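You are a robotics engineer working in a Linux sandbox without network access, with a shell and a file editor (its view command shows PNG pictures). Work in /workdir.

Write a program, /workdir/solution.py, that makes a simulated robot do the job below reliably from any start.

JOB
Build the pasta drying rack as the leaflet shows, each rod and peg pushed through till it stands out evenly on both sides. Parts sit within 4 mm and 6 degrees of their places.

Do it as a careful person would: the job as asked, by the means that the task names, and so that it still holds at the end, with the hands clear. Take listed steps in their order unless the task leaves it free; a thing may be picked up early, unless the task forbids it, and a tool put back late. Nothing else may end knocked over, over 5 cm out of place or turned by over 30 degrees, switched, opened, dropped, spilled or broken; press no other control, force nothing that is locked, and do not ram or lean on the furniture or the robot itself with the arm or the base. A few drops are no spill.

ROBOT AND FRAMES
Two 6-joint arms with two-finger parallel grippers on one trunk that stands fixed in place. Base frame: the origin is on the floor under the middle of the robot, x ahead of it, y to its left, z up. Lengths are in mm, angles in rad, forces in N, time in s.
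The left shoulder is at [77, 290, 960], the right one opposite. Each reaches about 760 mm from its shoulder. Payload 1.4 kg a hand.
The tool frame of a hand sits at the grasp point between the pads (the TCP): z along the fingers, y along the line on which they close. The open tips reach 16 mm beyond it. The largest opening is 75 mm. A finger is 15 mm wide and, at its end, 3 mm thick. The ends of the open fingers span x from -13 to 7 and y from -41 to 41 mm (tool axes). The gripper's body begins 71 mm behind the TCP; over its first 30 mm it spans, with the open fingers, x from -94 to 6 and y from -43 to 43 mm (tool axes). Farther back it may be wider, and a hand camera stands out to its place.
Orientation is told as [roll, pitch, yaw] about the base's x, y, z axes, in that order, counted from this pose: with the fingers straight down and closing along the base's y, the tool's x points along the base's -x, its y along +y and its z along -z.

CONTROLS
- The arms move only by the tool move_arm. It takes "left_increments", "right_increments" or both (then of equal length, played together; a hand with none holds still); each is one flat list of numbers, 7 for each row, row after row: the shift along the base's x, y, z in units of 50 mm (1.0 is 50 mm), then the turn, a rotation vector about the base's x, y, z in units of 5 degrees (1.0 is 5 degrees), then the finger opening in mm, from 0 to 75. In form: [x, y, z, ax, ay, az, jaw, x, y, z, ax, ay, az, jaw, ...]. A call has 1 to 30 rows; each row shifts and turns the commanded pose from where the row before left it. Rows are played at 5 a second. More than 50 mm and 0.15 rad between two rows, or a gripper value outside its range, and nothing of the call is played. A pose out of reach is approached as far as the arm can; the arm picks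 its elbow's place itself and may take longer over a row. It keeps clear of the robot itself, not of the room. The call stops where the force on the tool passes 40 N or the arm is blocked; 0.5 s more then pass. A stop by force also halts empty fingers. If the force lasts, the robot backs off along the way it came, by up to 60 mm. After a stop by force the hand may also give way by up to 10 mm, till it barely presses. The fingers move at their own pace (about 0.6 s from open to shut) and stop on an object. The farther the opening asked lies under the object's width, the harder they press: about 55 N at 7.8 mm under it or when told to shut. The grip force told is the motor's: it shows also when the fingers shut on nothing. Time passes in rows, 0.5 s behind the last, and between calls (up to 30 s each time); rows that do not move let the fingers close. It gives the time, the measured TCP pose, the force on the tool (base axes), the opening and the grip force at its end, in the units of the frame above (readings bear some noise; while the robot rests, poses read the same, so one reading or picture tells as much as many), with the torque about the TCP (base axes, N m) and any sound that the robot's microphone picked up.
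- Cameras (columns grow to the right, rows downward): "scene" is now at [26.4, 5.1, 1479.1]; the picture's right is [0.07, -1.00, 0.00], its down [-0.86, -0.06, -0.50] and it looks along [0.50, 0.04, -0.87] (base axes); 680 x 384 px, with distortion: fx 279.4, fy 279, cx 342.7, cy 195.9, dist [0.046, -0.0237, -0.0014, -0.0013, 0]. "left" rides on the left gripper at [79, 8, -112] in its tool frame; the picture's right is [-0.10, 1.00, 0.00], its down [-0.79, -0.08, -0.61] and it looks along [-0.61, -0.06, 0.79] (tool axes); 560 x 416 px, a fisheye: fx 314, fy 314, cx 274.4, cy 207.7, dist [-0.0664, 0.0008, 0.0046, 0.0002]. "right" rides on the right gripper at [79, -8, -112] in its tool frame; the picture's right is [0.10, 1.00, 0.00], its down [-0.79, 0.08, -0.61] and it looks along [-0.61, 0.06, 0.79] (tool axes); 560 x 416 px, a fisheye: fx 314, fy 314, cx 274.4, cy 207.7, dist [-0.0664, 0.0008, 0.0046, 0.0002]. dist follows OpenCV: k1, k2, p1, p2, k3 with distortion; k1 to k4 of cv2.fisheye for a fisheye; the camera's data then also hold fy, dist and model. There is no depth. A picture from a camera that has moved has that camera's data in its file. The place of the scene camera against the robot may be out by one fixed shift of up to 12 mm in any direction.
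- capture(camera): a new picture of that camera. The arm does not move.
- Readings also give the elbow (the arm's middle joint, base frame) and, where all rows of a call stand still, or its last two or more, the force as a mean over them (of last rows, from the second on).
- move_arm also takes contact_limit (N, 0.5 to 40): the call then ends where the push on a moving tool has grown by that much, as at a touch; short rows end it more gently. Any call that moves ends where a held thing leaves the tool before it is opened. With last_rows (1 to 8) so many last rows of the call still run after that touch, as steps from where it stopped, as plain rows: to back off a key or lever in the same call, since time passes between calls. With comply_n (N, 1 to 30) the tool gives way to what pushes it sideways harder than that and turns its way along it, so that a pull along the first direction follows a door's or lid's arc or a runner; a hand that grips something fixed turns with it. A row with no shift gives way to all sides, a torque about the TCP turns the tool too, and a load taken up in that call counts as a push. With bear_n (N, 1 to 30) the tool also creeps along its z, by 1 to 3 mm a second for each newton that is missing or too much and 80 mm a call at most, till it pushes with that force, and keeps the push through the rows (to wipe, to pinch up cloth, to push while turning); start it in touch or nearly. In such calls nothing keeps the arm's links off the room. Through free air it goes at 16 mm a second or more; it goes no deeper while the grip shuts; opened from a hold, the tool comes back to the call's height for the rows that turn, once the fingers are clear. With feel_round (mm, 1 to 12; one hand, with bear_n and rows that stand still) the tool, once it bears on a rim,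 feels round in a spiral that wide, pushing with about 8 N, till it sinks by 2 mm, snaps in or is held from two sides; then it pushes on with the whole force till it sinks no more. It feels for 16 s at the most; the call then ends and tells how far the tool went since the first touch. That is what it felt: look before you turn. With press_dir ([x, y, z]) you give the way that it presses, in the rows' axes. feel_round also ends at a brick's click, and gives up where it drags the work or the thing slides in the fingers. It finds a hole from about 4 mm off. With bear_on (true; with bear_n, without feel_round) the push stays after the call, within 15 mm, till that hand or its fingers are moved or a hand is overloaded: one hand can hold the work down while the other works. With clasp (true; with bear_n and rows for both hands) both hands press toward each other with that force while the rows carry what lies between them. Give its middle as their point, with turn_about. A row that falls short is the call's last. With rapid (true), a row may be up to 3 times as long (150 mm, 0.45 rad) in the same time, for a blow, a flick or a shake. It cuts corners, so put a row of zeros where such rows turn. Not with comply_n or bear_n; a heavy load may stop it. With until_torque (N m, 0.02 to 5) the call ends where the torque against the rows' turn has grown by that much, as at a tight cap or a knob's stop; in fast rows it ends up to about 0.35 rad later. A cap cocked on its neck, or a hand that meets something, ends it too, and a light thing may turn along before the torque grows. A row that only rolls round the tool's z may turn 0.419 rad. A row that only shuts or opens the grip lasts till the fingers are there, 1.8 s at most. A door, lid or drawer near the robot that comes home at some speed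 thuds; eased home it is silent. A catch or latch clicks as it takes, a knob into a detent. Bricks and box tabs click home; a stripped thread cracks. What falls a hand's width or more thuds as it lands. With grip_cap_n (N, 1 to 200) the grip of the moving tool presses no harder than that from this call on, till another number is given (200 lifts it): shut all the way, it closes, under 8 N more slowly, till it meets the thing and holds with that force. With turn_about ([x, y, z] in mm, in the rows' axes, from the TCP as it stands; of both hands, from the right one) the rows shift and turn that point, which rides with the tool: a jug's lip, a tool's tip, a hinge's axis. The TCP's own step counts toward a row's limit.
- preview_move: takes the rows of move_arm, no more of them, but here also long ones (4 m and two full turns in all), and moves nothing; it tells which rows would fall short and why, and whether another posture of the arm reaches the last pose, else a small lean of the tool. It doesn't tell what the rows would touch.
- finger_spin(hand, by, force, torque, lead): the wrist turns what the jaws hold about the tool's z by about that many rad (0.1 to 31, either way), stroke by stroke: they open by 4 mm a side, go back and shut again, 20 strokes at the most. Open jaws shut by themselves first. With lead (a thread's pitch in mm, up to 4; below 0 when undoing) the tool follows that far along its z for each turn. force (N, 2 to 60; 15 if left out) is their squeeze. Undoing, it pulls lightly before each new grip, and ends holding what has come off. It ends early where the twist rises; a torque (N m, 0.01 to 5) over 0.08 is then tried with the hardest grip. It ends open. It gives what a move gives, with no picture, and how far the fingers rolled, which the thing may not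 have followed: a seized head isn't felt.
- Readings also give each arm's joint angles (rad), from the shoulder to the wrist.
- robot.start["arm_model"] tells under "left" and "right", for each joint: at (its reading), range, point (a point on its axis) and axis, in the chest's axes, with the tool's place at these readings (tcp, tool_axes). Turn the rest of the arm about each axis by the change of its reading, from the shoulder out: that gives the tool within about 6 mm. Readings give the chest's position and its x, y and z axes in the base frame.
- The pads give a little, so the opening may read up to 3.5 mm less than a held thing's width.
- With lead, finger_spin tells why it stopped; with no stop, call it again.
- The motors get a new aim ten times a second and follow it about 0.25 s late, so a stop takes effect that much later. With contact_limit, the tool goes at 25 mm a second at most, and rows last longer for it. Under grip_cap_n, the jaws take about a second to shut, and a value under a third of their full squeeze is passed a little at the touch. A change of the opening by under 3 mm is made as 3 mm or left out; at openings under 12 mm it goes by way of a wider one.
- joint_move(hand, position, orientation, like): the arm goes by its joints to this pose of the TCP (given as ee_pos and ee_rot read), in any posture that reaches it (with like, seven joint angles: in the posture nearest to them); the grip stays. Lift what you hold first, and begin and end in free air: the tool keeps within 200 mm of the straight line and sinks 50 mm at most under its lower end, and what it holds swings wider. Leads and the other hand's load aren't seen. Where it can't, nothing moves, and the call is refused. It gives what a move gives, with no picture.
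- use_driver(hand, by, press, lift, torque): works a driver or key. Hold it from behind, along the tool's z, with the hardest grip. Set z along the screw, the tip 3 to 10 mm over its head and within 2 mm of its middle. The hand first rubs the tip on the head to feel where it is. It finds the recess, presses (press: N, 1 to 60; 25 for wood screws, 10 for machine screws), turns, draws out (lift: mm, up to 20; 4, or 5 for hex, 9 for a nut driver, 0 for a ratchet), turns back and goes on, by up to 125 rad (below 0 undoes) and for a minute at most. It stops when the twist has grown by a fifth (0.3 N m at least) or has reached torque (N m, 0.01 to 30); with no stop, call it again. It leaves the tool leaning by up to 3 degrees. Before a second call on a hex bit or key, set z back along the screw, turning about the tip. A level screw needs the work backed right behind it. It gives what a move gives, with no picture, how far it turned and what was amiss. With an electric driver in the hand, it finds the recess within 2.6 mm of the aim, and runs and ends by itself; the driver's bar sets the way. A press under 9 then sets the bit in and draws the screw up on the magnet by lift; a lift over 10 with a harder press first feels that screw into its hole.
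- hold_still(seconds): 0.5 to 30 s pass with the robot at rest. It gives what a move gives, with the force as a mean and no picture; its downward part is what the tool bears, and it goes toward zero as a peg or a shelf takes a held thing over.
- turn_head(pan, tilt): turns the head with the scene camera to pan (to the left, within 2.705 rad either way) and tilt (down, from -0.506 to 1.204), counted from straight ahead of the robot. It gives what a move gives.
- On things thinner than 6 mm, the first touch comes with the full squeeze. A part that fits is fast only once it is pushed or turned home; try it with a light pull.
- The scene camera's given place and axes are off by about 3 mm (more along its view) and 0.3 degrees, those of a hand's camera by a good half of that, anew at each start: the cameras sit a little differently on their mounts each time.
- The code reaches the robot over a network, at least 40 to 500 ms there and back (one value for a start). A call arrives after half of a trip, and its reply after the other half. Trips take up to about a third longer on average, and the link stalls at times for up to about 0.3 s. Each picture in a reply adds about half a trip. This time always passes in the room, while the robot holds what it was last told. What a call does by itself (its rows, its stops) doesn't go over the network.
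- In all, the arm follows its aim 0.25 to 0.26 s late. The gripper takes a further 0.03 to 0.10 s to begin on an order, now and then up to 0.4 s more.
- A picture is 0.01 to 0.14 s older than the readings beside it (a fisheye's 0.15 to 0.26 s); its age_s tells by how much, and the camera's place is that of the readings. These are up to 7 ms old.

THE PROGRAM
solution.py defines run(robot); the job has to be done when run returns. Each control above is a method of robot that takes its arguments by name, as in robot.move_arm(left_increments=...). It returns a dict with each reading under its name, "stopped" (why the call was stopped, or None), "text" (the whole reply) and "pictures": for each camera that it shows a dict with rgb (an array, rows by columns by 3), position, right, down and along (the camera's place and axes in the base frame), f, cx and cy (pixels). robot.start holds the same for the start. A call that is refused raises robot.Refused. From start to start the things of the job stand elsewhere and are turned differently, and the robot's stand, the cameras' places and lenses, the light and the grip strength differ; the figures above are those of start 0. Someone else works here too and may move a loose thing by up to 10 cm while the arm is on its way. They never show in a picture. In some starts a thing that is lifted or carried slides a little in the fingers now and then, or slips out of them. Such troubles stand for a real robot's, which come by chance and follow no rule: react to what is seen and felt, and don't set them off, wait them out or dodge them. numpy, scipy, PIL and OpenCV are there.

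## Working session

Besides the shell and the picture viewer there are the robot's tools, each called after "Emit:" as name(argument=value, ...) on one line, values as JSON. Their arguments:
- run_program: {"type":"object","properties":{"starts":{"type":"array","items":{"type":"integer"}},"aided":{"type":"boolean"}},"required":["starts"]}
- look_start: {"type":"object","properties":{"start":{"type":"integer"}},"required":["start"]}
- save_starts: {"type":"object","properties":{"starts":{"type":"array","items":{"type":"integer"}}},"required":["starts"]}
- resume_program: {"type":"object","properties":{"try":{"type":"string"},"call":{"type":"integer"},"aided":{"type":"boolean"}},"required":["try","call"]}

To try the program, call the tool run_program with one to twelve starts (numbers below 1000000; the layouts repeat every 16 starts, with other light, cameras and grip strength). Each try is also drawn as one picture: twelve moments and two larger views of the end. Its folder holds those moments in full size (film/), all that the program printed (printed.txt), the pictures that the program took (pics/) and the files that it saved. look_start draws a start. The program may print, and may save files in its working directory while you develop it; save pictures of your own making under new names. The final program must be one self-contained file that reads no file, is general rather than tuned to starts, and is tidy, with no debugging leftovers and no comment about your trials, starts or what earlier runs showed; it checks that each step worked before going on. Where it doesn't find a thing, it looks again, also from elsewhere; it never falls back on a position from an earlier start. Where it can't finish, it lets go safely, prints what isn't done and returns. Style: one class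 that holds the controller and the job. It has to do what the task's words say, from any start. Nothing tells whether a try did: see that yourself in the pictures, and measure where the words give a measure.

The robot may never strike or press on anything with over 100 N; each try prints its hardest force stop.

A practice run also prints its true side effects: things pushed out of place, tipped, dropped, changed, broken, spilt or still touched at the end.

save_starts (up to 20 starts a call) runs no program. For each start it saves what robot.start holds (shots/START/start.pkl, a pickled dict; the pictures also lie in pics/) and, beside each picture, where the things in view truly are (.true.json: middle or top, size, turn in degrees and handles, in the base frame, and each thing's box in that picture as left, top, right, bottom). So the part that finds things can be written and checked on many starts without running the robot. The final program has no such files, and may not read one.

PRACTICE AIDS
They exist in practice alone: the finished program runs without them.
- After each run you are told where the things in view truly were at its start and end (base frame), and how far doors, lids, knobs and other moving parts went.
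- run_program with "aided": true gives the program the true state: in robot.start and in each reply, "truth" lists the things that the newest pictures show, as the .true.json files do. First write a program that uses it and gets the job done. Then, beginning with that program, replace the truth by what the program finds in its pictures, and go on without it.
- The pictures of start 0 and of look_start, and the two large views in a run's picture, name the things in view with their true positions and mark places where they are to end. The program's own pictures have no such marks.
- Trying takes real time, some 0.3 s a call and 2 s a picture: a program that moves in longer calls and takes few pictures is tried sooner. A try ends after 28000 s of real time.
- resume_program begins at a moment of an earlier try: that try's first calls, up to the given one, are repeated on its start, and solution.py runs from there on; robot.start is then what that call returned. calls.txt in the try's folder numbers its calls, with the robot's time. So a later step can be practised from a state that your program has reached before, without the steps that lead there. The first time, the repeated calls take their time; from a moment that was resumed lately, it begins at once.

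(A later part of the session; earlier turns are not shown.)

```bash
cd /workdir; ls; ls runs | tail -20; wc -l src/*.py; tail -60 runs/054_start225/log.txt
```

```text
dev
pics
runs
shots
solution.py
src
src_027
src_036
src_042
src_050
start0
052_start213
052_start214
052_start215
052_start216
052_start217
052_start218
052_start219
052_start220
052_start221
052_start222
052_start223
053_start217
054_start224
054_start225
054_start226
054_start227
054_start228
054_start229
054_start230
054_start231
   485 src/a_geometry.py
    81 src/b_head.py
   303 src/c_filter.py
   138 src/d_search.py
   186 src/d_seeing.py
   189 src/e_motion.py
   207 src/f_holding.py
   274 src/g_fitting.py
   139 src/h_job.py
  2002 total
Trouble: cannot find: beam.
[648] spots beam 0 [np.float64(0.78)]
[651] see left bae:0.88/713 bem:0.40/1212 up0:0.88/901
[651] hints [(np.float64(0.98), array([490.,  21.])), (np.float64(0.48), array([ 799., -240.])), (np.float64(0.32), array([448.,  15.])), (np.float64(0.25), array([ 472., -411.])), (np.float64(0.21), array([ 460., -258.]))]
[653] spots beam 0 [np.float64(0.59)]
[653] spots beam 1 [np.float64(0.3)]
[657] spots beam 0 [np.float64(0.25)]
[657] spots beam 1 [np.float64(0.43)]
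[659] spots beam 0 [np.float64(0.39)]
[659] spots beam 1 [np.float64(0.26)]
[663] see left bae:0.70/572 up0:0.89/504
[663] spots beam 0 [np.float64(0.75)]
[665] see left bae:0.92/706 bem:0.46/1247 up0:0.89/904
[667] see left bae:0.57/384 up0:0.93/502
[667] spots beam 0 [np.float64(0.44)]
[667] spots beam 1 [np.float64(0.23)]
[669] spots beam 0 [np.float64(0.01)]
[669] spots beam 1 [np.float64(0.07)]
[672] spots beam 0 [np.float64(0.24)]
[672] spots beam 1 [np.float64(0.23)]
[674] spots beam 0 [np.float64(0.52)]
[674] spots beam 1 [np.float64(0.34)]
[678] spots beam 0 [np.float64(0.46)]
[678] spots beam 1 [np.float64(0.28)]
[680] spots beam 0 [np.float64(0.42)]
[680] spots beam 1 [np.float64(0.25)]
[682] spots beam 0 [np.float64(0.19)]
[682] spots beam 1 [np.float64(0.16)]
[684] spots beam 0 [np.float64(0.78)]
[687] see left bae:0.90/715 bem:0.46/1224 up0:0.88/905
[687] hints [(np.float64(0.98), array([490.,  21.])), (np.float64(0.48), array([ 799., -237.])), (np.float64(0.32), array([448.,  15.])), (np.float64(0.25), array([ 469., -396.])), (np.float64(0.21), array([ 388., -243.]))]
[689] see left bae:0.69/962 up0:0.88/966
[689] spots beam 0 [np.float64(0.58)]
[689] spots beam 1 [np.float64(0.3)]
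[693] spots beam 0 [np.float64(0.25)]
[693] spots beam 1 [np.float64(0.41)]
[695] spots beam 0 [np.float64(0.4)]
[695] spots beam 1 [np.float64(0.26)]
[699] see left bae:0.69/567 up0:0.91/497
[699] spots beam 0 [np.float64(0.74)]
[701] see left bae:0.91/700 bem:0.48/1253 up0:0.89/896
[703] see left bae:0.58/387 up0:0.91/503
[703] spots beam 0 [np.float64(0.44)]
[703] spots beam 1 [np.float64(0.23)]
[705] spots beam 0 [np.float64(0.09)]
[705] spots beam 1 [np.float64(0.07)]
[708] spots beam 0 [np.float64(0.24)]
[708] spots beam 1 [np.float64(0.24)]
[710] spots beam 0 [np.float64(0.52)]
[710] spots beam 1 [np.float64(0.34)]
[714] spots beam 0 [np.float64(0.49)]
[714] spots beam 1 [np.float64(0.28)]
[716] spots beam 0 [np.float64(0.42)]
[716] spots beam 1 [np.float64(0.25)]
[718] spots beam 0 [np.float64(0.18)]
[718] spots beam 1 [np.float64(0.16)]
Trouble: cannot find: beam.
Giving up.
Not done, or not confirmed: the beam at 0 mm along the base, the peg at 112 mm along the base, the peg at -112 mm along the base, the rod at 76 mm along the base, the rod at 38 mm along the base, the rod at 0 mm along the base, the rod at -38 mm along the base, the rod at -76 mm along the base.
real 1535 s
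```

```bash
cd /workdir; cat src/b_head.py; cat src/h_job.py
```

```text
# The filter's idea of the arms.
JOINT_OFFSET = np.array([0.01, 0.01, 0.012, 0.06, 0.04, 0.06])
JOINT_PLAY = np.array([0.0005, 0.0007, 0.0007, 0.0015, 0.0015, 0.0015])
TOOL_WANDER = np.array([0.9, 0.9, 0.9, 0.2, 0.2, 0.2])
FRICTION_LAG = np.array([4, 14, 9, 9, 9, 8]) / 1000  # how far a moving joint trails its aim
RUN_UP = np.array([8, 18, 18, 18, 10, 10]) / 1000  # the way after which a joint stops repeatably
PLAY = {"upright": 20, "beam": 20, "rod": 16, "peg": 12}  # how much wider than a part the fingers open
MARGIN = {"upright": 6, "beam": 6, "rod": 6, "peg": 2.5}  # the least room for the fingers at a part's place
LIFT = {"upright": 60, "beam": 60, "rod": 115, "peg": 60}  # a rod that is held at its end may droop
SPOT_SCORE = {"base": (0.6,), "beam": (0.68, 0.62), "upright": (0.62, 0.62), "rod": (0.48, 0.48), "peg": (0.45, 0.72)}
FOUND_SHARE = {"base": 0.55, "beam": 0.55, "upright": 0.55, "rod": 0.55, "peg": 0.45}  # of the expected edges
TURN_LEVER = np.array([1, 1, 1, 40.0, 40, 40])  # weighs turns against shifts
PEG_REGRIP = 32.0  # how far short of home a peg that is held at its middle has to be let go
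PEG_SAG = 5 * DEG
POOR_VIEW = 1.4  # a tip's doubt across its hole from which the free hand seeks a better view
FIRM_DEPTH = 9.0  # from this far in, a part stays in its hole by itself
FIRST_SLACK = {"upright": 2.3, "beam": 1.6, "rod": 1.8, "peg": 1.5}  # how near home a part has to be seen
LAST_SLACK = {**FIRST_SLACK, "rod": 2.8, "peg": 2.8}
MOST_TROUBLES = 8  # with one step
LIGHT_GRIP = 8  # N
RIDE_HIGH = 1.1  # how far over a hole's axis the hand guides a rod
WIGGLE = 1.3  # frees a part that sticks
SHORT = "a row fell short"


class Trouble(Exception):
    """A step did not work."""


class Lost(Trouble):
    """Parts are not where the filter has them."""

    def __init__(self, names, sign="cannot be seen"):
        super().__init__(f"the {' and the '.join(names)} {sign} in the expected place")
        self.names = names


class RackBuilder:
    """The controller and the job."""

    def __init__(self, robot):
        self.robot, self.reading = robot, robot.start
        self.faults = (Trouble, robot.Refused, ValueError, IndexError)  # the last two: a computation that fails
        self.random = np.random.default_rng(0)
        self.frames, self.arms, self.cov = {}, {}, np.zeros((0, 0))
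        self.rests, self.leaflet, self.picture, self.fits = {}, np.zeros((0, 3)), None, {}
        self.slots = [SimpleNamespace(kind=kind, x=x, part=None, twin=np.eye(4), done=False, troubles=0)
                      for kind, x in STEPS]
        self.add_frame("table", None, frame((0, 0, TABLE_Z)), (0, 0, 3, 0, 0, 0))
        for hand in HANDS:
            self.add_arm(hand)

    def add_arm(self, hand):
        """Takes an arm into the filter. Its readings are least off with the fingers down, ahead of the shoulder."""
        tool, gap = self.read_tool(hand), self.reading[hand + "_finger_gap"]
        usual = frame(arm_root(hand) + (330, 0, -100), FINGERS_DOWN)
        arm = self.arms[hand] = SimpleNamespace(
            span=self.add_states(6), errors=np.zeros(6), joints=arm_joints(hand, usual)[0],
            command=tool, drag=np.zeros(6), gap=gap, jaw=float(np.clip(gap, 0, 75)), squeeze=200, holds=None, width=0,
            trail=[])
        self.cov[arm.span, arm.span] = np.diag(JOINT_OFFSET ** 2)
        self.add_frame(hand + " root", None, np.eye(4), np.zeros(6))
        self.loosen(hand + " root", (30, 30, 30, 0.4, 0.9, 0.4), about=arm_root(hand))
        self.add_frame(hand, hand + " root", np.eye(4), np.zeros(6))
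        self.assume(hand, "table", inverse(self.pose("table")) @ usual, (4, 4, 4, None, None, None))
        self.loosen(hand, TOOL_WANDER)
        arm.joints = arm_joints(hand, tool)[0]
        mount = inverse(tool) @ camera_pose(self.reading["pictures"][hand])
        self.add_frame(hand + " camera", hand, mount, (1.5, 1.5, 1.5, 0.2, 0.2, 0.2))

    def read_tool(self, hand):
        axes = Rotation.from_euler("xyz", self.reading[hand + "_ee_rot"]).as_matrix() @ FINGERS_DOWN
        return frame(self.reading[hand + "_ee_pos"], axes)

    def take_reading(self, reply):
        self.reading = reply
        for hand in HANDS:
            self.follow_arm(hand, arm_joints(hand, self.read_tool(hand))[0])
            self.arms[hand].gap = reply[hand + "_finger_gap"]


    # ---------------------------------------------------------------- the job

    def choose(self, slot):
        """Gives a slot a loose part of its kind: the nearest one, after a trouble the next."""
        if slot.part and self.frames[slot.part].parent != "table":
            return
        if "base" in self.missing() or not self.loose(slot.kind):
            self.survey()
        loose = self.loose(slot.kind)
        if "base" in self.missing() or not loose:
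            raise Trouble("cannot find: " + ", ".join(self.missing()))
        slot.part = loose[slot.troubles % len(loose)]

    def loose(self, kind):
        names = [name for name in self.parts() if (self.frames[name].kind, self.frames[name].parent) == (kind, "table")]
        return sorted(names, key=lambda name: self.pose(name)[0, 3])

    def settle(self, slot):
        """Tells the filter how an upright or the beam sits once it is home. The uprights then sway with the beam."""
        if slot.kind == "upright":
            foot = inverse(self.pose("base")) @ self.aim(slot, 0) @ frame(FOOT_Z * EZ)
            self.assume(slot.part, "base", foot, (0.3, 0.3, 0.2, 1, 1, 1), FOOT_Z * EZ)
        elif slot.kind == "beam":
            seat = frame(BEAM_Z * EZ) @ nearest_twin("beam", self.frames["beam"].pose)
            self.assume("beam", "base", seat, (2, 3, 0.3, 1, 0.15, 1.5))
            for other in self.slots[:2]:
                self.attach(other.part, "beam")

    def free_hands(self, slot):
        """Gets the hands out of whatever they were doing: a part that is well in its hole stays there."""
        for hand, arm in self.arms.items():
            fitting = arm.holds and arm.holds == slot.part and "base" in self.parts()
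            depth = self.depth(slot) if fitting and self.near_hole(slot) else -99
            if depth >= FIRM_DEPTH and self.in_hole(slot):
                self.let_go(hand, slot)
            elif arm.holds and arm.gap < arm.width - 5:
                self.forget(arm.holds)
                arm.holds = None
            elif depth > -15:
                self.set_jaw(hand, 0)
                self.line(hand, shifted(self.pose(hand), -30 * self.pose(slot.part)[:3, :3] @ SEATS[slot.kind].way), 6)
            elif not arm.holds and self.clearance(hand, arm.joints, self.body(hand, arm.gap), self.obstacles()) < 15:
                self.withdraw(hand, max(arm.jaw, arm.gap + 14))

    def near_hole(self, slot):
        self.in_hole(slot)
        return self.misses(slot)[0].max() < 20

    def find_again(self, name):
        """Looks from several places for a part that is held or fitted. Gives whether it is still about there."""
        hands = [hand for hand in HANDS if not self.arms[hand].holds]
        for size, hand in zip((2, 4, 6, 8), hands * 4):
            self.allow_move(name, size)
            lost = self.look(hand, [name, "base"])
            if name not in lost and self.fits[name].length > 50:
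                return True
            if "base" in lost and size == 4 and not self.holder(name):
                self.forget("base")
                self.survey()
        return False

    def recover(self, slot, trouble):
        """After a trouble, finds out where the parts have got to. Repeated troubles cast doubt on the arms' errors."""
        self.free_hands(slot)
        for arm in self.arms.values() if slot.troubles > 1 else ():
            self.cov[arm.span, arm.span] += np.diag((JOINT_OFFSET / 5) ** 2)
        for name in trouble.names if isinstance(trouble, Lost) else ():
            entry = self.frames[name]
            if entry.kind and entry.parent == "table":
                for other in self.loose(entry.kind):
                    self.forget(other)
            elif entry.kind and "base" in self.parts() and not self.find_again(name):
                if self.holder(name):
                    self.lay_down(self.holder(name))
                self.forget(name)
        for hand, arm in self.arms.items():
            if arm.holds and (slot.troubles % 3 == 0 or slot is not self.next_slot()):
                self.lay_down(hand)
        if self.missing():
            self.survey()
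        self.park(*[hand for hand, arm in self.arms.items() if not arm.holds])

    def next_slot(self):
        return next((slot for slot in self.slots if not slot.done), None)

    def work_off(self, slack):
        """Fills the open slots in their order."""
        slot = trouble = None
        while self.next_slot():
            try:
                if trouble:
                    self.recover(slot, trouble)
                slot, trouble = self.next_slot(), None
                self.choose(slot)
                self.fill(slot, slack[slot.kind])
                self.settle(slot)
                slot.done = True
                self.note("done", slot.part)
            except self.faults as error:
                print(f"Trouble: {error}.")
                slot.troubles, trouble = slot.troubles + 1, error
                if slot.troubles > MOST_TROUBLES:
                    raise

    def leave(self):
        """Lets go safely and takes the hands clear."""
        if self.next_slot():
            self.free_hands(self.next_slot())
        for hand, arm in self.arms.items():
            if arm.holds:
                self.lay_down(hand)
        self.park(*HANDS)

    def build(self):
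        """Builds the rack, then checks every peg and rod once more."""
        try:
            self.take_reading(self.robot.turn_head(pan=0.0, tilt=1.0))
            picture = self.robot.capture(camera="scene")["pictures"]["scene"]
            self.add_frame("scene camera", None, camera_pose(picture), (7, 7, 8, 0.35, 0.35, 0.35))
            self.work_off(FIRST_SLACK)
            for slot in self.slots:
                slot.done = slot.kind not in ROUND
            self.work_off(LAST_SLACK)
        except self.faults:
            print("Giving up.")
        try:
            self.leave()
        except self.faults as error:
            print(f"Not done: the hands are not clear, as {error}.")
        undone = [f"the {slot.kind} at {slot.x:.0f} mm along the base" for slot in self.slots if not slot.done]
        print("Not done, or not confirmed: " + ", ".join(undone) + "." if undone else "The rack is built.")

    def note(self, *what):
        pass


def run(robot):
    RackBuilder(robot).build()
```

```bash
cd /workdir; cat src/d_search.py src/d_seeing.py
```

```text
    # ---------------------------------------------------------------- finding

    def blanked(self, camera, picture):
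        """A picture with the parts blacked out that are in the rack or in a hand."""
        rgb, into = picture["rgb"].copy(), inverse(self.pose(camera + " camera"))
        for name in self.parts() if "base" in self.parts() else ():
            points = carry(into @ self.pose(name), SHAPES[self.frames[name].kind].skin)
            if self.frames[name].parent != "table" and points[:, 2].min() > 20:
                outline = cv2.convexHull(project(picture, points).round().astype(np.int32))
                cv2.fillConvexPoly(rgb, outline, (0, 0, 0))
                cv2.polylines(rgb, [outline], True, (0, 0, 0), 5)
        return {**picture, "rgb": rgb}

    def spot(self, camera, picture, kind, lie, count, area=WORK_AREA):
        """The best places in a picture for a kind of part that lies on the table, clear of the known parts: score, pose."""
        axes, middle, top = LIES[kind][lie]
        cell, step = {"peg": (1.5, 6), "peg rest": (3.0, 10), "rod": (2.5, 2)}.get(kind, (3.0, 3))
        places, colours = top_view(self.blanked(camera, picture), self.pose(camera + " camera"), TABLE_Z + top, cell, *area)
        table = table_and_leaflet(colours)[0]
        if not table.any():
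            return []
        image, places = likeness(kind, lie, colours, table), places - EZ * (top - middle)
        scores, yaws = np.full(image.shape, -1.0), np.zeros(image.shape)
        for yaw in np.arange(-90, 270 if kind == "upright" else 90, step) * DEG:
            score = cv2.filter2D(image, -1, stencil(kind, turn(EZ * yaw) @ axes, cell), borderType=cv2.BORDER_CONSTANT)
            yaws[score > scores], scores = yaw, np.maximum(score, scores)
        spots, known = [], [(self.frames[name].kind, self.pose(name)) for name in self.parts()]
        while len(spots) < count:
            for other, pose in known:
                scores[depth_in(other, carry(inverse(pose), places)) < (4 if other == "base" and kind in ROUND else 12)] = -1
            best = np.unravel_index(scores.argmax(), scores.shape)
            known = [(kind, frame(places[best], turn(EZ * yaws[best]) @ axes))]
            spots.append((scores[best], known[0][1]))
        return spots

    def register(self, name, camera, pose, slack):
        """Takes a part that a camera spotted into the filter; it lies level, give or take some slack (mm)."""
        kind, view = name.split()[0], self.pose(camera + " camera")
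        upward = np.abs(pose[2, :3]) > 0.7
        spread = np.r_[np.where(upward, slack, 30), np.where(upward, 10, slack / 3)]
        spread[4] *= kind not in ROUND
        self.add_frame(name, "table", shifted(pose, -TABLE_Z * EZ), spread, kind)
        self.assume(name, camera + " camera", inverse(view) @ pose,
                    [None if up else 4 + slack for up in upward] + [(4 if kind == "peg" else 2) if up else None for up in upward])

    def spot_missing(self, camera, picture, point=None, reach=0.0):
        """Looks in a picture, all over or round a point, for the parts whose places are not known, and confirms them.
        Pegs are too small for the head's camera."""
        sought = self.missing()
        for kind in KIT:
            around = reach + (0 if kind == "peg" else 150)
            area = (point[:2] - around, point[:2] + around) if reach else WORK_AREA
            for lie in range(len(LIES[kind])):
                names = [name for name in self.missing() if name.startswith(kind)]
                if not names or (kind == "peg" and camera == "scene"):
                    break
                spots = self.spot(camera, picture, kind, lie, len(names), area)
                self.note("spots", kind, lie, [round(score, 2) for score, _ in spots])
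                for name, (score, pose) in zip(names, spots):
                    if score > SPOT_SCORE[kind][lie]:
                        if kind == "base" and pose[0, 0] < 0:
                            pose = pose @ frame(axes=turn(EZ * np.pi))
                        disturbed = name in self.frames and kind != "base"
                        self.register(name, camera, pose, (8 if kind == "rod" else 1.5) if disturbed else 0.2)
        self.confirm([name for name in sought if name in self.parts()])

    def missing(self):
        return [name for name in NAMES if name not in self.parts()]

    def forget(self, name):
        """Strikes a part off the known ones, and its place in the rack off the filled ones."""
        self.frames[name].kind = None
        for slot in self.slots:
            if slot.part == name:
                slot.part, slot.done = None, False
        for rider in self.parts() if name != "base" else ():
            if self.frames[rider].parent == name:
                self.attach(rider, "base")

    def overlook(self, point, height):
        """Brings a free hand's camera high over a point of the table. Gives the hand, or None."""
        for hand in sorted(HANDS, key=lambda side: np.linalg.norm(arm_root(side) - point)):
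            heading = np.arctan2(*(point - arm_root(hand))[1::-1])
            body, obstacles = self.body(hand, 75), self.obstacles()
            for lean, aside in product(np.arange(5, 56, 10) * DEG, (0, 0.5, -0.5)):
                pose = frame(point, tool_axes(heading + aside, lean)) @ frame((-15, 0, -height))
                joints, room = self.joints_for(hand, pose)
                if not self.arms[hand].holds and room > 15 and self.clearance(hand, joints, body, obstacles) > 35:
                    self.park(OTHER[hand])
                    self.travel(hand, pose)
                    self.set_jaw(hand, 75)
                    return hand
        return None

    def note_leaflet(self, picture):
        """Puts a screen of obstacle points where the leaflet stands, with some to spare on both sides."""
        places, colours = top_view(picture, self.pose("scene camera"), TABLE_Z, 3.0, *WORK_AREA)
        sheet = table_and_leaflet(colours)[1]
        columns = np.nonzero(sheet.any(0))[0]
        if len(columns) > 40:
            columns = columns[len(columns) // 4:-len(columns) // 4]
            foot = places[sheet[:, columns].argmax(0), columns]
            line = np.polyfit(foot[:, 1], foot[:, 0], 1)
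            y, z = np.meshgrid(foot[:, 1].mean() + np.arange(-300, 301, 15), np.arange(0, 281, 15))
            self.leaflet = np.stack([np.polyval(line, y) + 0.15 * z, y, TABLE_Z + z], -1).reshape(-1, 3)

    def survey(self):
        """Finds the parts whose places are not known: with the head's camera, then with the hands' from above."""
        self.park(*HANDS)
        picture = self.robot.capture(camera="scene")["pictures"]["scene"]
        if not len(self.leaflet):
            self.note_leaflet(picture)
        self.spot_missing("scene", picture)
        hints = []
        for kind in {name.split()[0] for name in self.missing()}:
            hints += [(score + 0.2, pose) for score, pose in self.spot("scene", picture, "peg rest" if kind == "peg" else kind, 0, 2)]
            hints += self.spot("scene", picture, kind, -1, 3)
        self.note("hints", [(round(score, 2), pose[:2, 3].round()) for score, pose in hints])
        stops = [(pose[:3, 3], 130) for score, pose in sorted(hints, key=lambda hint: -hint[0]) if score > 0.45]
        stops += [(np.array([x, y, TABLE_Z]), 220) for x, y in product((350, 580), (-450, -220, 10, 240, 470))]
        for point, height in stops:
            hand = self.missing() and self.overlook(point, height)
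            if hand:
                self.see(hand)
                self.spot_missing(hand, self.picture, point, 0.7 * height)

    def confirm(self, names):
        """Checks spotted parts from above with the hands' cameras, and forgets those that are not there."""
        while names:
            point = self.pose(names[0])[:3, 3]
            hand = self.overlook(point, 130 if names[0].startswith("peg") else 170)
            near = [name for name in names if hand and np.linalg.norm(self.pose(name)[:3, 3] - point) < 170]
            lost = self.see(hand, near) if hand else []
            clear = [name for name in near if self.fits[name].length > 1.5 * SHAPES[self.frames[name].kind].radius]
            for name in lost:
                self.forget(name)
            names = [name for name in names[1:] if name not in lost + clear]

    def see(self, camera, wanted=(), fresh=True, may_scan=True):
        """Takes a picture into the filter. Gives those of the wanted parts that are in view and not where they should be."""
        if fresh:
            self.picture = self.robot.capture(camera=camera)["pictures"][camera]
        eye, start, before = self.pose(camera + " camera")[:3, 3], self.snapshot(), self.cov.copy()
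        names = [name for name in self.parts() if name in wanted or self.frames[name].kind not in ROUND
                 or np.linalg.norm(self.pose(name)[:3, 3] - eye) < 330]
        self.fits = self.fit_best(camera, names, wanted)
        for name in wanted if may_scan else ():
            kind, held = self.frames[name].kind, self.frames[name].parent in HANDS
            unsure = np.diag(before)[self.frames[name].span][3:].max() > DEG ** 2
            if held and kind != "peg" and self.fits[name].length > 50 and self.fits[name].share < (0.82 if unsure else 0.6):
                self.try_swivel(camera, name, wanted, start, before)
            if (kind == "rod" or kind == "peg" and not held) and self.fits[name].ends < -3 and self.slide(camera, name):
                self.cov = before
                self.loosen(name, (0, 4, 0, 0, 0, 0))
                return self.see(camera, wanted, fresh=False, may_scan=False)
        self.note("see", camera, self.picture, self.fits)
        return [name for name in wanted if name in self.not_found(self.fits)]

    def not_found(self, fits):
        return [name for name, fit in fits.items() if fit.length > 50 and fit.share < FOUND_SHARE[self.frames[name].kind]]

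    def fit_best(self, camera, names, wanted):
        """Fits the last picture; while that fails, allows more and more that the wanted or loose parts, then the hands too,
        have moved. Parts that are still not found are left out of the fit."""
        start, before, best = self.snapshot(), self.cov.copy(), None
        for attempt in range(4):
            self.restore(start, before)
            for name in best.lost if best else ():
                if name in wanted or self.frames[name].parent == "table":
                    self.allow_move(name, 3 if attempt == 3 else 1)
            for hand in HANDS if attempt >= 2 else ():
                self.loosen(hand, (2.5, 2.5, 2.5, 0.6, 0.6, 0.6), about=(0, 0, -100))
            prior = self.cov.copy()
            step, fits = self.fit_picture(camera, self.picture, names)
            score = sum(fit.share * fit.length for fit in fits.values()) / (1 + sum(fit.length for fit in fits.values()))
            if best is None or score > best.score + 0.02 * attempt:
                best = SimpleNamespace(score=score, fits=fits, lost=self.not_found(fits), prior=prior, step=step, cov=self.cov)
            if best.score > 0.75 and not set(best.lost) & set(wanted):
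                break
        found = [name for name in names if name not in best.lost]
        if not best.lost:
            self.apply(start, best.step)
            self.cov = best.cov
        else:
            self.restore(start, best.prior if found else before)
            best.fits.update(self.fit_picture(camera, self.picture, found, best.step)[1] if found else {})
        return best.fits

    def try_poses(self, camera, name, poses):
        """For poses of a part in its parent, how much more of its outline and of its ends fits the last picture than not."""
        entry, distances, gains = self.frames[name], self.edge_distances(self.picture["rgb"].astype(np.float32)), []
        for pose in poses:
            entry.pose, actual = pose, entry.pose
            edges = self.expected_edges(camera, self.picture, [name])
            found = edges.length * (1 - 2 * self.mismatch(distances, edges.pixels.reshape(1, -1), edges.normal, 3.5)[0])
            gains.append((found.sum(), found @ edges.end))
            entry.pose = actual
        return np.transpose(gains)

    def slide(self, camera, name):
        """Slides a rod or peg along itself, if its outline fits the last picture clearly better so. Gives whether it did."""
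        entry = self.frames[name]
        shifts = np.linspace(-0.5, 0.5, 61) * ROUND[entry.kind][1]
        poses = [entry.pose @ frame(shift * EY) for shift in shifts]
        (outline, ends), middle = self.try_poses(camera, name, poses), len(shifts) // 2
        best = np.argmax(outline + 2 * ends)
        better = ends[best] > 3 and outline[best] > max(outline[middle] + 15, 0) and abs(shifts[best]) > 3
        self.note("slide", name, shifts[best], outline[[middle, best]], ends[[middle, best]], better)
        entry.pose = poses[best] if better else entry.pose
        return better

    def try_swivel(self, camera, name, wanted, start, before):
        """Fits the last picture anew with a held part swivelled between the pads, and keeps that if it is clearly better."""
        entry, angles, first = self.frames[name], np.arange(-45, 46), (self.snapshot(), self.cov)
        others = [other for other in self.fits if other not in (name, *self.not_found(self.fits))]
        self.restore(start, before)
        if others:
            self.fit_picture(camera, self.picture, others)
        poses = [frame(PINCH, turn(angle * DEG * EY)) @ frame(-PINCH) @ start[0][name] for angle in angles]
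        best = self.try_poses(camera, name, poses)[0].argmax()
        if abs(angles[best]) > 3:
            self.restore(start, before)
            entry.pose = poses[best]
            self.allow_slip(entry.parent, 1.0)
            fits = self.fit_best(camera, list(self.fits), wanted)
            self.note("swivel", name, angles[best], np.round(self.fits[name][:2], 2), np.round(fits[name][:2], 2))
            if fits[name].length > 100 and fits[name].share > max(self.fits[name].share + 0.15, 0.75):
                self.fits = fits
                return
        self.restore(*first)

    def expect(self, camera, name):
        """Makes sure that a part is where it should be, and the base too if much of that should be in view."""
        if self.see(camera, [name]):
            raise Lost([name])
        base = self.fits.get("base")
        if base and base.length > 250 and base.share < 0.25:
            raise Lost(["base"])

    def allow_move(self, name, size):
        """Allows that a part has moved a little, in the ways that are open to it."""
        entry = self.frames[name]
        if entry.parent in HANDS:
            self.allow_slip(entry.parent, size)
        elif entry.parent == "table":
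            up = np.abs(entry.pose[2, :3]) if entry.kind not in ROUND else np.full(3, 0.5) * (1, 0, 1)
            self.loosen(name, 2 * size * np.r_[1.05 - up, 0.02 + up])
        else:
            self.allow_sway(size)
            sag = {"peg": 2.0, "rod": 0.7}.get(entry.kind, 0.4)
            hole = inverse(entry.pose)[1, 3] * EY * (entry.kind in ROUND)
            self.loosen(name, size * np.r_[0.3 + 2 * np.abs(SEATS[entry.kind].way), sag, 0.4, sag], about=hole)

    def allow_shove(self, names, about):
        """Allows that loose parts have been shoved over the table together, as with their rest."""
        lever = np.zeros((len(self.cov), 6))
        for name in names:
            lever[self.frames[name].span] = adjoint(inverse(self.pose(name)) @ frame(about)) * (4, 4, 0, 0, 0, 2 * DEG)
        self.cov += lever @ lever.T

    def restore(self, snapshot, cov):
        self.apply(snapshot, np.zeros(len(cov)))
        self.cov = cov.copy()

    def view_doubt(self, hand, joints, pair, focus):
        """The covariance of one part's pose against another's, at a point, from a picture at these joint readings."""
        arm, spread = self.arms[hand], np.zeros((6, 6))
        arm.joints, actual = joints, arm.joints
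        edges = self.expected_edges(hand, self.robot.start["pictures"][hand], pair)
        arm.joints = actual
        for index, name in enumerate(pair):
            own, lever = edges.owner == index, adjoint(inverse(self.pose(name)) @ frame(focus)) / TURN_LEVER
            slope = np.einsum("ni,nij->nj", edges.normal[own], edges.slope[own][..., self.frames[name].span]) @ lever
            slope = np.c_[slope, ~edges.crease[own] / 10]
            weight = np.minimum(edges.length[own] / 6, 1) * np.where(edges.crease[own], 0.5, 1.5)
            spread += np.linalg.inv(slope.T @ (weight[:, None] * slope) + np.eye(7) / 16)[:6, :6]
        return spread

    def rate_views(self, hand, pair, point, keep_off, distances):
        """Free joint readings from which a hand's camera adds to what is known of a point of one part against another,
        the best first. A held part may swivel between the pads at any time, which its own hand's camera hardly sees."""
        arm, count, pose, cov = self.arms[hand], 5000, self.pose(pair[0]), self.cov.copy()
        focus = carry(pose, point)
        if self.holder(pair[0]):
            self.allow_slip(self.holder(pair[0]), 0.3)
        slope = TURN_LEVER[:, None] * adjoint(frame(axes=pose[:3, :3])) @ self.relation(*pair, point)[1]
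        known, self.cov = np.linalg.inv(slope @ self.cov @ slope.T + np.eye(6) / 10), cov
        toward = np.arctan2(*(focus - arm_root(hand))[1::-1])
        angles = self.random.uniform((-1.5, 0, -1.8), (1.5, 1.8, 1.8), (count, 3)) + (toward, 0, 0)
        rays = np.c_[self.random.uniform((-0.5, -0.5), (0.5, -0.05), (count, 2)), np.ones(count)]
        spots = carry(self.frames[hand + " camera"].pose, unit(rays) * self.random.uniform(*distances, (count, 1)))
        poses = np.array([frame(focus, tool_axes(*angle)) @ frame(-spot) for angle, spot in zip(angles, spots)])
        joints, room = self.joints_for(hand, poses)
        body, obstacles, views = self.body(hand, 75), np.r_[self.obstacles(arm=OTHER[hand]), keep_off], []
        heights = (poses[:, 2, :3] @ body.points.T).min(1) + poses[:, 2, 3] - TABLE_Z
        for candidate in joints[(room > 12) & (heights > 60)]:
            if len(views) < 60 and self.clearance(hand, candidate, body, obstacles) > 25:
                spread = self.view_doubt(hand, candidate, pair, focus)
                doubt = np.trace(np.linalg.inv(known + np.linalg.inv(spread))) + 0.03 * np.trace(spread[:3, :3])
                views.append((doubt * (1 + np.linalg.norm((candidate - arm.joints) * JOINT_LEVER) / 2000), candidate))
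        return [candidate for _, candidate in sorted(views, key=lambda view: view[0])]

    def look(self, hand, pair, point=(0, 0, 0), keep_off=np.zeros((0, 4))):
        """A free hand looks at a point of one part against another from the best place that it can get to, near or far,
        or else from its parking place. Gives the parts not found."""
        views = (view for distances in ((170, 330), (330, 480))
                 for view in self.rate_views(hand, pair, point, keep_off, distances)[:12])
        legs = next(filter(None, (self.route(hand, view, 15.0, 0.2) for view in views)), None)
        self.travel(hand, self.pose_for(hand, legs[-1]) if legs else parking_pose(hand), legs)
        self.set_jaw(hand, 75)
        return self.see(hand, pair)

    def sight(self, hand, pair, point, keep_off):
        """A free hand looks from place after place till a point of one part is known against another well enough."""
        enough, failures = 0.5 + 0.5 * EY * (self.frames[pair[0]].kind in ROUND), 0
        for _ in range(3):
            lost = self.look(hand, pair, point, keep_off)
            self.note("sight", pair, lost, self.doubt(*pair, point)[:3])
            failures += bool(lost)
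            if not lost and (self.doubt(*pair, point)[:3] < enough).all():
                break
        if lost and failures > 1:
            raise Lost(lost)
```

```bash
cd /workdir; cat src/f_holding.py
```

```text
    # ---------------------------------------------------------------- taking and handing over

    def grip_options(self, kind, by_end):
        """The grips that keep the gripper's body off the part. The more troubles a step had, the more chance rates them."""
        options, skin = grips(kind, by_end), np.c_[SHAPES[kind].skin, np.zeros(len(SHAPES[kind].skin))]
        bodies = {width: self.body("left", width + PLAY[kind]) for width in {grip.width for grip in options}}
        for grip in options:
            grip.rating += self.random.normal(0, self.next_slot().troubles)
        return [grip for grip in options if self.body_clearance(bodies[grip.width], grip.pose, skin, 6) > 4.5]

    def rate_grips(self, hand, name, options, courses, margin):
        """The holds, the best first, with which a hand can take a part along its course for one of its symmetries,
        and get in and out at the end. A wrist on the other arm's side rates low."""
        kind, holds, obstacles = self.frames[name].kind, [], self.obstacles([name])
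        obstacles = obstacles[cdist(obstacles[:, :3], courses[0, -1:, :3, 3])[:, 0] < 420]
        obstacles = np.r_[obstacles, [(*arm_root(OTHER[hand]) + up * EZ, SHOULDER_ROOM) for up in range(0, 270, 50)]]
        bodies, twins = {width: self.body(hand, width + PLAY[kind]) for width in {grip.width for grip in options}}, symmetries(kind)
        for grip in options:
            poses, best = courses @ grip.pose, Hold(-np.inf, hand, grip, None)
            joints, room = self.joints_for(hand, np.concatenate([poses, poses[:, -1:] @ frame(-45 * EZ)], 1))
            room = np.where(np.abs(np.diff(joints, axis=1)).max((1, 2)) < 1, room.min(1), 0)
            for way in np.argsort(-room)[:(room > 5 + min(margin, 3)).sum()]:
                across = (courses[way, -1, 1, 3] - carry(poses[way, -1], -170 * EZ)[1]) * np.sign(arm_root(hand)[1])
                rating, least = grip.rating - 150 / room[way] - max(across, 0) / 25, 12.0
                for step in np.roll(joints[way, ::-1], -1, 0):
                    if least < margin or rating + least <= best.rating + 0.5:
                        break
                    least = self.clearance(hand, step, bodies[grip.width], obstacles, least)
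                if least >= margin and rating + least > best.rating + 0.5:
                    best = Hold(rating + least, hand, grip, twins[way])
            holds += [best] if best.twin is not None else []
        return sorted(holds, key=lambda hold: -hold.rating)

    def find_meeting(self, name, giver, given, taken, spare):
        """A pose of a part in the air at which both hands' grips can be had, and the symmetry for the taker's."""
        kind, taker, count = self.frames[name].kind, OTHER[giver], 1500
        giving, taking = self.body(giver, given.width + PLAY[kind]), self.body(taker, taken.width + 2 * PLAY[kind])
        meetings, apart = [], spare + (9 if kind == "peg" else 20)
        for symmetry in symmetries(kind)[::3 if kind in ROUND else 1]:
            grip = symmetry @ taken.pose
            points = np.c_[carry(given.pose, giving.points), np.zeros(len(giving.points))]
            if min(self.body_clearance(taking, grip @ frame(-back * EZ), points, 40) for back in (0, 40)) < apart:
                continue
            poses = np.tile(np.eye(4), (count, 1, 1))
            poses[:, :3, :3] = Rotation.random(count, self.random).as_matrix()
            poses[:, :3, 3] = self.random.uniform((330, -130, 900), (520, 130, 1060), (count, 3))
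            reached = [self.joints_for(hand, poses @ tool @ frame(-back * EZ))
                       for hand, tool in ((giver, given.pose), (taker, grip)) for back in (0, 55)]
            room = np.min([room for _, room in reached], 0)
            meetings += [(room[k], poses[k], symmetry, reached[0][0][k], reached[2][0][k]) for k in np.nonzero(room > 20)[0]]
        if not meetings:
            return None
        loaded, obstacles = self.body(giver, given.width, (kind, inverse(given.pose))), self.obstacles([name])
        for _, pose, symmetry, first, second in sorted(meetings, key=lambda meeting: meeting[1][2, 3] / 6 - meeting[0])[:40]:
            crowd = np.r_[obstacles, self.arm_points(giver, first, giving)]
            if self.clearance(giver, first, loaded, obstacles) > 35 and self.clearance(taker, second, taking, obstacles) > 35 \
                    and self.clearance(taker, second, taking, crowd) > apart - 2:
                return pose, symmetry
        return None

    def find_hand_over(self, name, giver, given, holds, spare=0.0):
        """The first of the other hand's holds that it can get from the giver, and the pose of the part for that."""
        for hold in holds[:50]:
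            meeting = self.find_meeting(name, giver, given, hold.grip, spare)
            if meeting:
                return hold._replace(twin=meeting[1]), meeting[0]
        return None

    def holder(self, name):
        return next((hand for hand in HANDS if self.arms[hand].holds == name), None)

    def present_grip(self, hand):
        return SimpleNamespace(pose=inverse(self.load(hand)[1]), width=self.arms[hand].width, rating=0)

    def holds_on(self, name, by_end, then):
        """The holds, the best first, that a free hand can take on a part so that it can go to a pose (then)."""
        kind = self.frames[name].kind
        options, courses = self.grip_options(kind, by_end), np.stack([then @ symmetries(kind), self.pose(name) @ symmetries(kind)], 1)
        for margin in (2.5, 0.0):
            holds = [hold for hand in HANDS for hold in self.rate_grips(hand, name, options, courses, margin)]
            if holds:
                return sorted(holds, key=lambda hold: -hold.rating)
        raise Lost([name], "cannot be taken")

    def take(self, name, hold):
        self.attach(name, self.frames[name].parent, hold.twin)
        self.park(OTHER[hold.hand])
        self.grasp(hold.hand, name, hold.grip)
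        return hold.hand

    def grip_pose(self, name, grip):
        """The tool's pose for a grip. At a rod or peg that hangs askew in its hole the pads stand square to the hole,
        so that they swing it into line as they close."""
        entry, tool = self.frames[name], self.pose(name) @ grip.pose
        if entry.kind not in ROUND or entry.parent in ("table", *HANDS):
            return tool
        axis = self.pose(entry.parent)[:3, 1]
        pivot = carry(self.pose(name), np.clip(inverse(entry.pose)[1, 3], -ROUND[entry.kind][1], ROUND[entry.kind][1]) * EY)
        return frame(pivot, turn(np.cross(axis, tool[:3, 1]) * (axis @ tool[:3, 1]))) @ shifted(tool, -pivot)

    def grasp(self, hand, name, grip):
        """Closes a hand on a part, after a look at it with the fingers as wide open as there is room for."""
        arm, entry, start = self.arms[hand], self.frames[name], self.grip_pose(name, grip) @ frame(-50 * EZ)
        narrow = min(grip.width + PLAY[entry.kind] * (1 if entry.parent == "table" else 2), 75)
        joints, obstacles = self.joints_for(hand, start)[0], self.obstacles()
        wide = max([narrow] + [gap for gap in (45, 60, 75) if self.clearance(hand, joints, self.body(hand, gap), obstacles) > 8])
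        self.set_jaw(hand, min(wide, arm.jaw))
        self.travel(hand, start)
        self.set_jaw(hand, wide)
        self.allow_move(name, 0.7)
        self.expect(hand, name)
        self.set_jaw(hand, narrow)
        for back, learn in ((25, 1), (0, 0.7), (0, 0.5), (0, 0.5), (0, 0.5)):
            goal = self.grip_pose(name, grip) @ frame(-back * EZ)
            if self.stroke(hand, goal, goal[:3, 2], 22 if back else 32, learn):
                raise Trouble(f"the fingers ran into something at the {name}")
            if back:
                self.expect(hand, name)
            miss = offset(inverse(goal) @ self.pose(hand))
            self.note("grasp", name, back, miss[:3])
            if not back and np.abs(miss[:3]).max() > 12:
                raise Lost([name], "cannot be reached")
            if not back and (np.abs(miss[:3]) < (3, 2, 2)).all():
                break
        self.set_jaw(hand, 0)
        self.note("closed", name, arm.gap)
        if not grip.width - 4.5 < arm.gap < grip.width + 2:
            raise Lost([name], "cannot be felt")
        arm.holds, arm.width = name, grip.width
        self.seat_in_hand(hand)

    def seat_in_hand(self, hand):
        """Tells the filter that a part lies flat between the pads, and that it may have slid along them."""
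        name = self.arms[hand].holds
        kind, pose = self.load(hand)
        across = pose[:3, np.abs(pose[1, :3]).argmax()]
        axes = turn(np.cross(across * np.sign(across[1]), EY)) @ pose[:3, :3]
        self.add_frame(name, hand, frame(swivelled(pose, axes)[:3, 3] * (1, 0, 1), axes), np.zeros(6), kind)
        self.allow_slip(hand, 1.0)

    def allow_slip(self, hand, size):
        name = self.arms[hand].holds
        kind, pose = self.load(hand)
        across = np.abs(pose[1, :3]) > 0.7
        spread = size * np.r_[np.where(across, 0.3, 2.0), np.where(across, 2.0, 0.3)]
        if self.arms[hand].squeeze == LIGHT_GRIP:
            spread[3:] = 4 * size
        spread[4] *= kind not in ROUND
        self.loosen(name, spread, about=carry(inverse(pose), PINCH))

    def check_hold(self, hand):
        arm = self.arms[hand]
        if arm.gap < arm.width - 5:
            raise Trouble(f"the {arm.holds} slipped out of the fingers")

    def release(self, hand, parent):
        """Opens a hand and draws it back. Gives what it held, which now rides on another frame."""
        arm = self.arms[hand]
        name, arm.holds = arm.holds, None
        if self.frames[name].parent == hand:
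            self.attach(name, parent)
        self.withdraw(hand, arm.width + PLAY[self.frames[name].kind])
        return name

    def withdraw(self, hand, jaw):
        """Opens a hand and draws it back as far as there is room, then opens it wider if that takes the fingers clear."""
        self.set_jaw(hand, jaw)
        obstacles = self.obstacles()

        def room(back, gap, enough):
            joints = self.joints_for(hand, self.pose(hand) @ frame(-back * EZ))[0]
            return self.clearance(hand, joints, self.body(hand, gap), obstacles, enough)

        self.line(hand, self.pose(hand) @ frame(-max((45, 30, 15), key=lambda back: room(back, jaw, 2)) * EZ), 10, 0.6)
        self.set_jaw(hand, max((jaw, (jaw + 75) / 2, 75), key=lambda gap: room(0, gap, 17) // 2))

    def lay_down(self, hand):
        """Puts what a hand holds on a bare place of the table, where it has to be found anew."""
        arm, (kind, load) = self.arms[hand], self.load(hand)
        self.park(*HANDS)
        picture = self.robot.capture(camera="scene")["pictures"]["scene"]
        places, colours = top_view(picture, self.pose("scene camera"), TABLE_Z, 5.0, *WORK_AREA)
        bare, twins = places[binary_erosion(warmth(colours) < -0.05, iterations=4)], symmetries(kind)
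        body, obstacles = self.body(hand, arm.width + PLAY[kind]), self.obstacles([arm.holds], OTHER[hand])
        for place, need in zip(self.random.choice(bare, 30000), np.linspace(45, 5, 30000)):
            axes, middle, _ = LIES[kind][-1 if kind in ROUND else self.random.integers(2)]
            pose = frame(place + (middle + 1) * EZ, turn(self.random.uniform(0, 2 * np.pi) * EZ) @ axes) @ self.random.choice(twins)
            drop = max(self.pose("table")[2, 3] + 1 - carry(pose @ inverse(load), body.points)[:, 2].min(), 0)
            tools = np.array([shifted(pose, (drop + up) * EZ) for up in (60, 0)]) @ inverse(load)
            joints, room = self.joints_for(hand, tools)
            if room.min() > need and drop < 14 - need / 5 and self.clearance(hand, joints[1], body, obstacles) > 2 \
                    and cdist(carry(pose, SHAPES[kind].skin[::5])[:, :2], bare[:, :2]).min(1).max() < 5:
                self.travel(hand, tools[0])
                self.line(hand, tools[1], 6)
                return self.forget(self.release(hand, "table"))
        raise Trouble(f"there is no room to lay the {arm.holds} down")

    def hand_over(self, name, hold, pose):
        giver = self.holder(name)
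        self.travel(giver, self.tool_for(giver, pose))
        self.check_hold(giver)
        self.attach(name, giver, hold.twin)
        self.grasp(hold.hand, name, hold.grip)
        self.release(giver, hold.hand)
        self.check_hold(hold.hand)
        self.park(giver)
```

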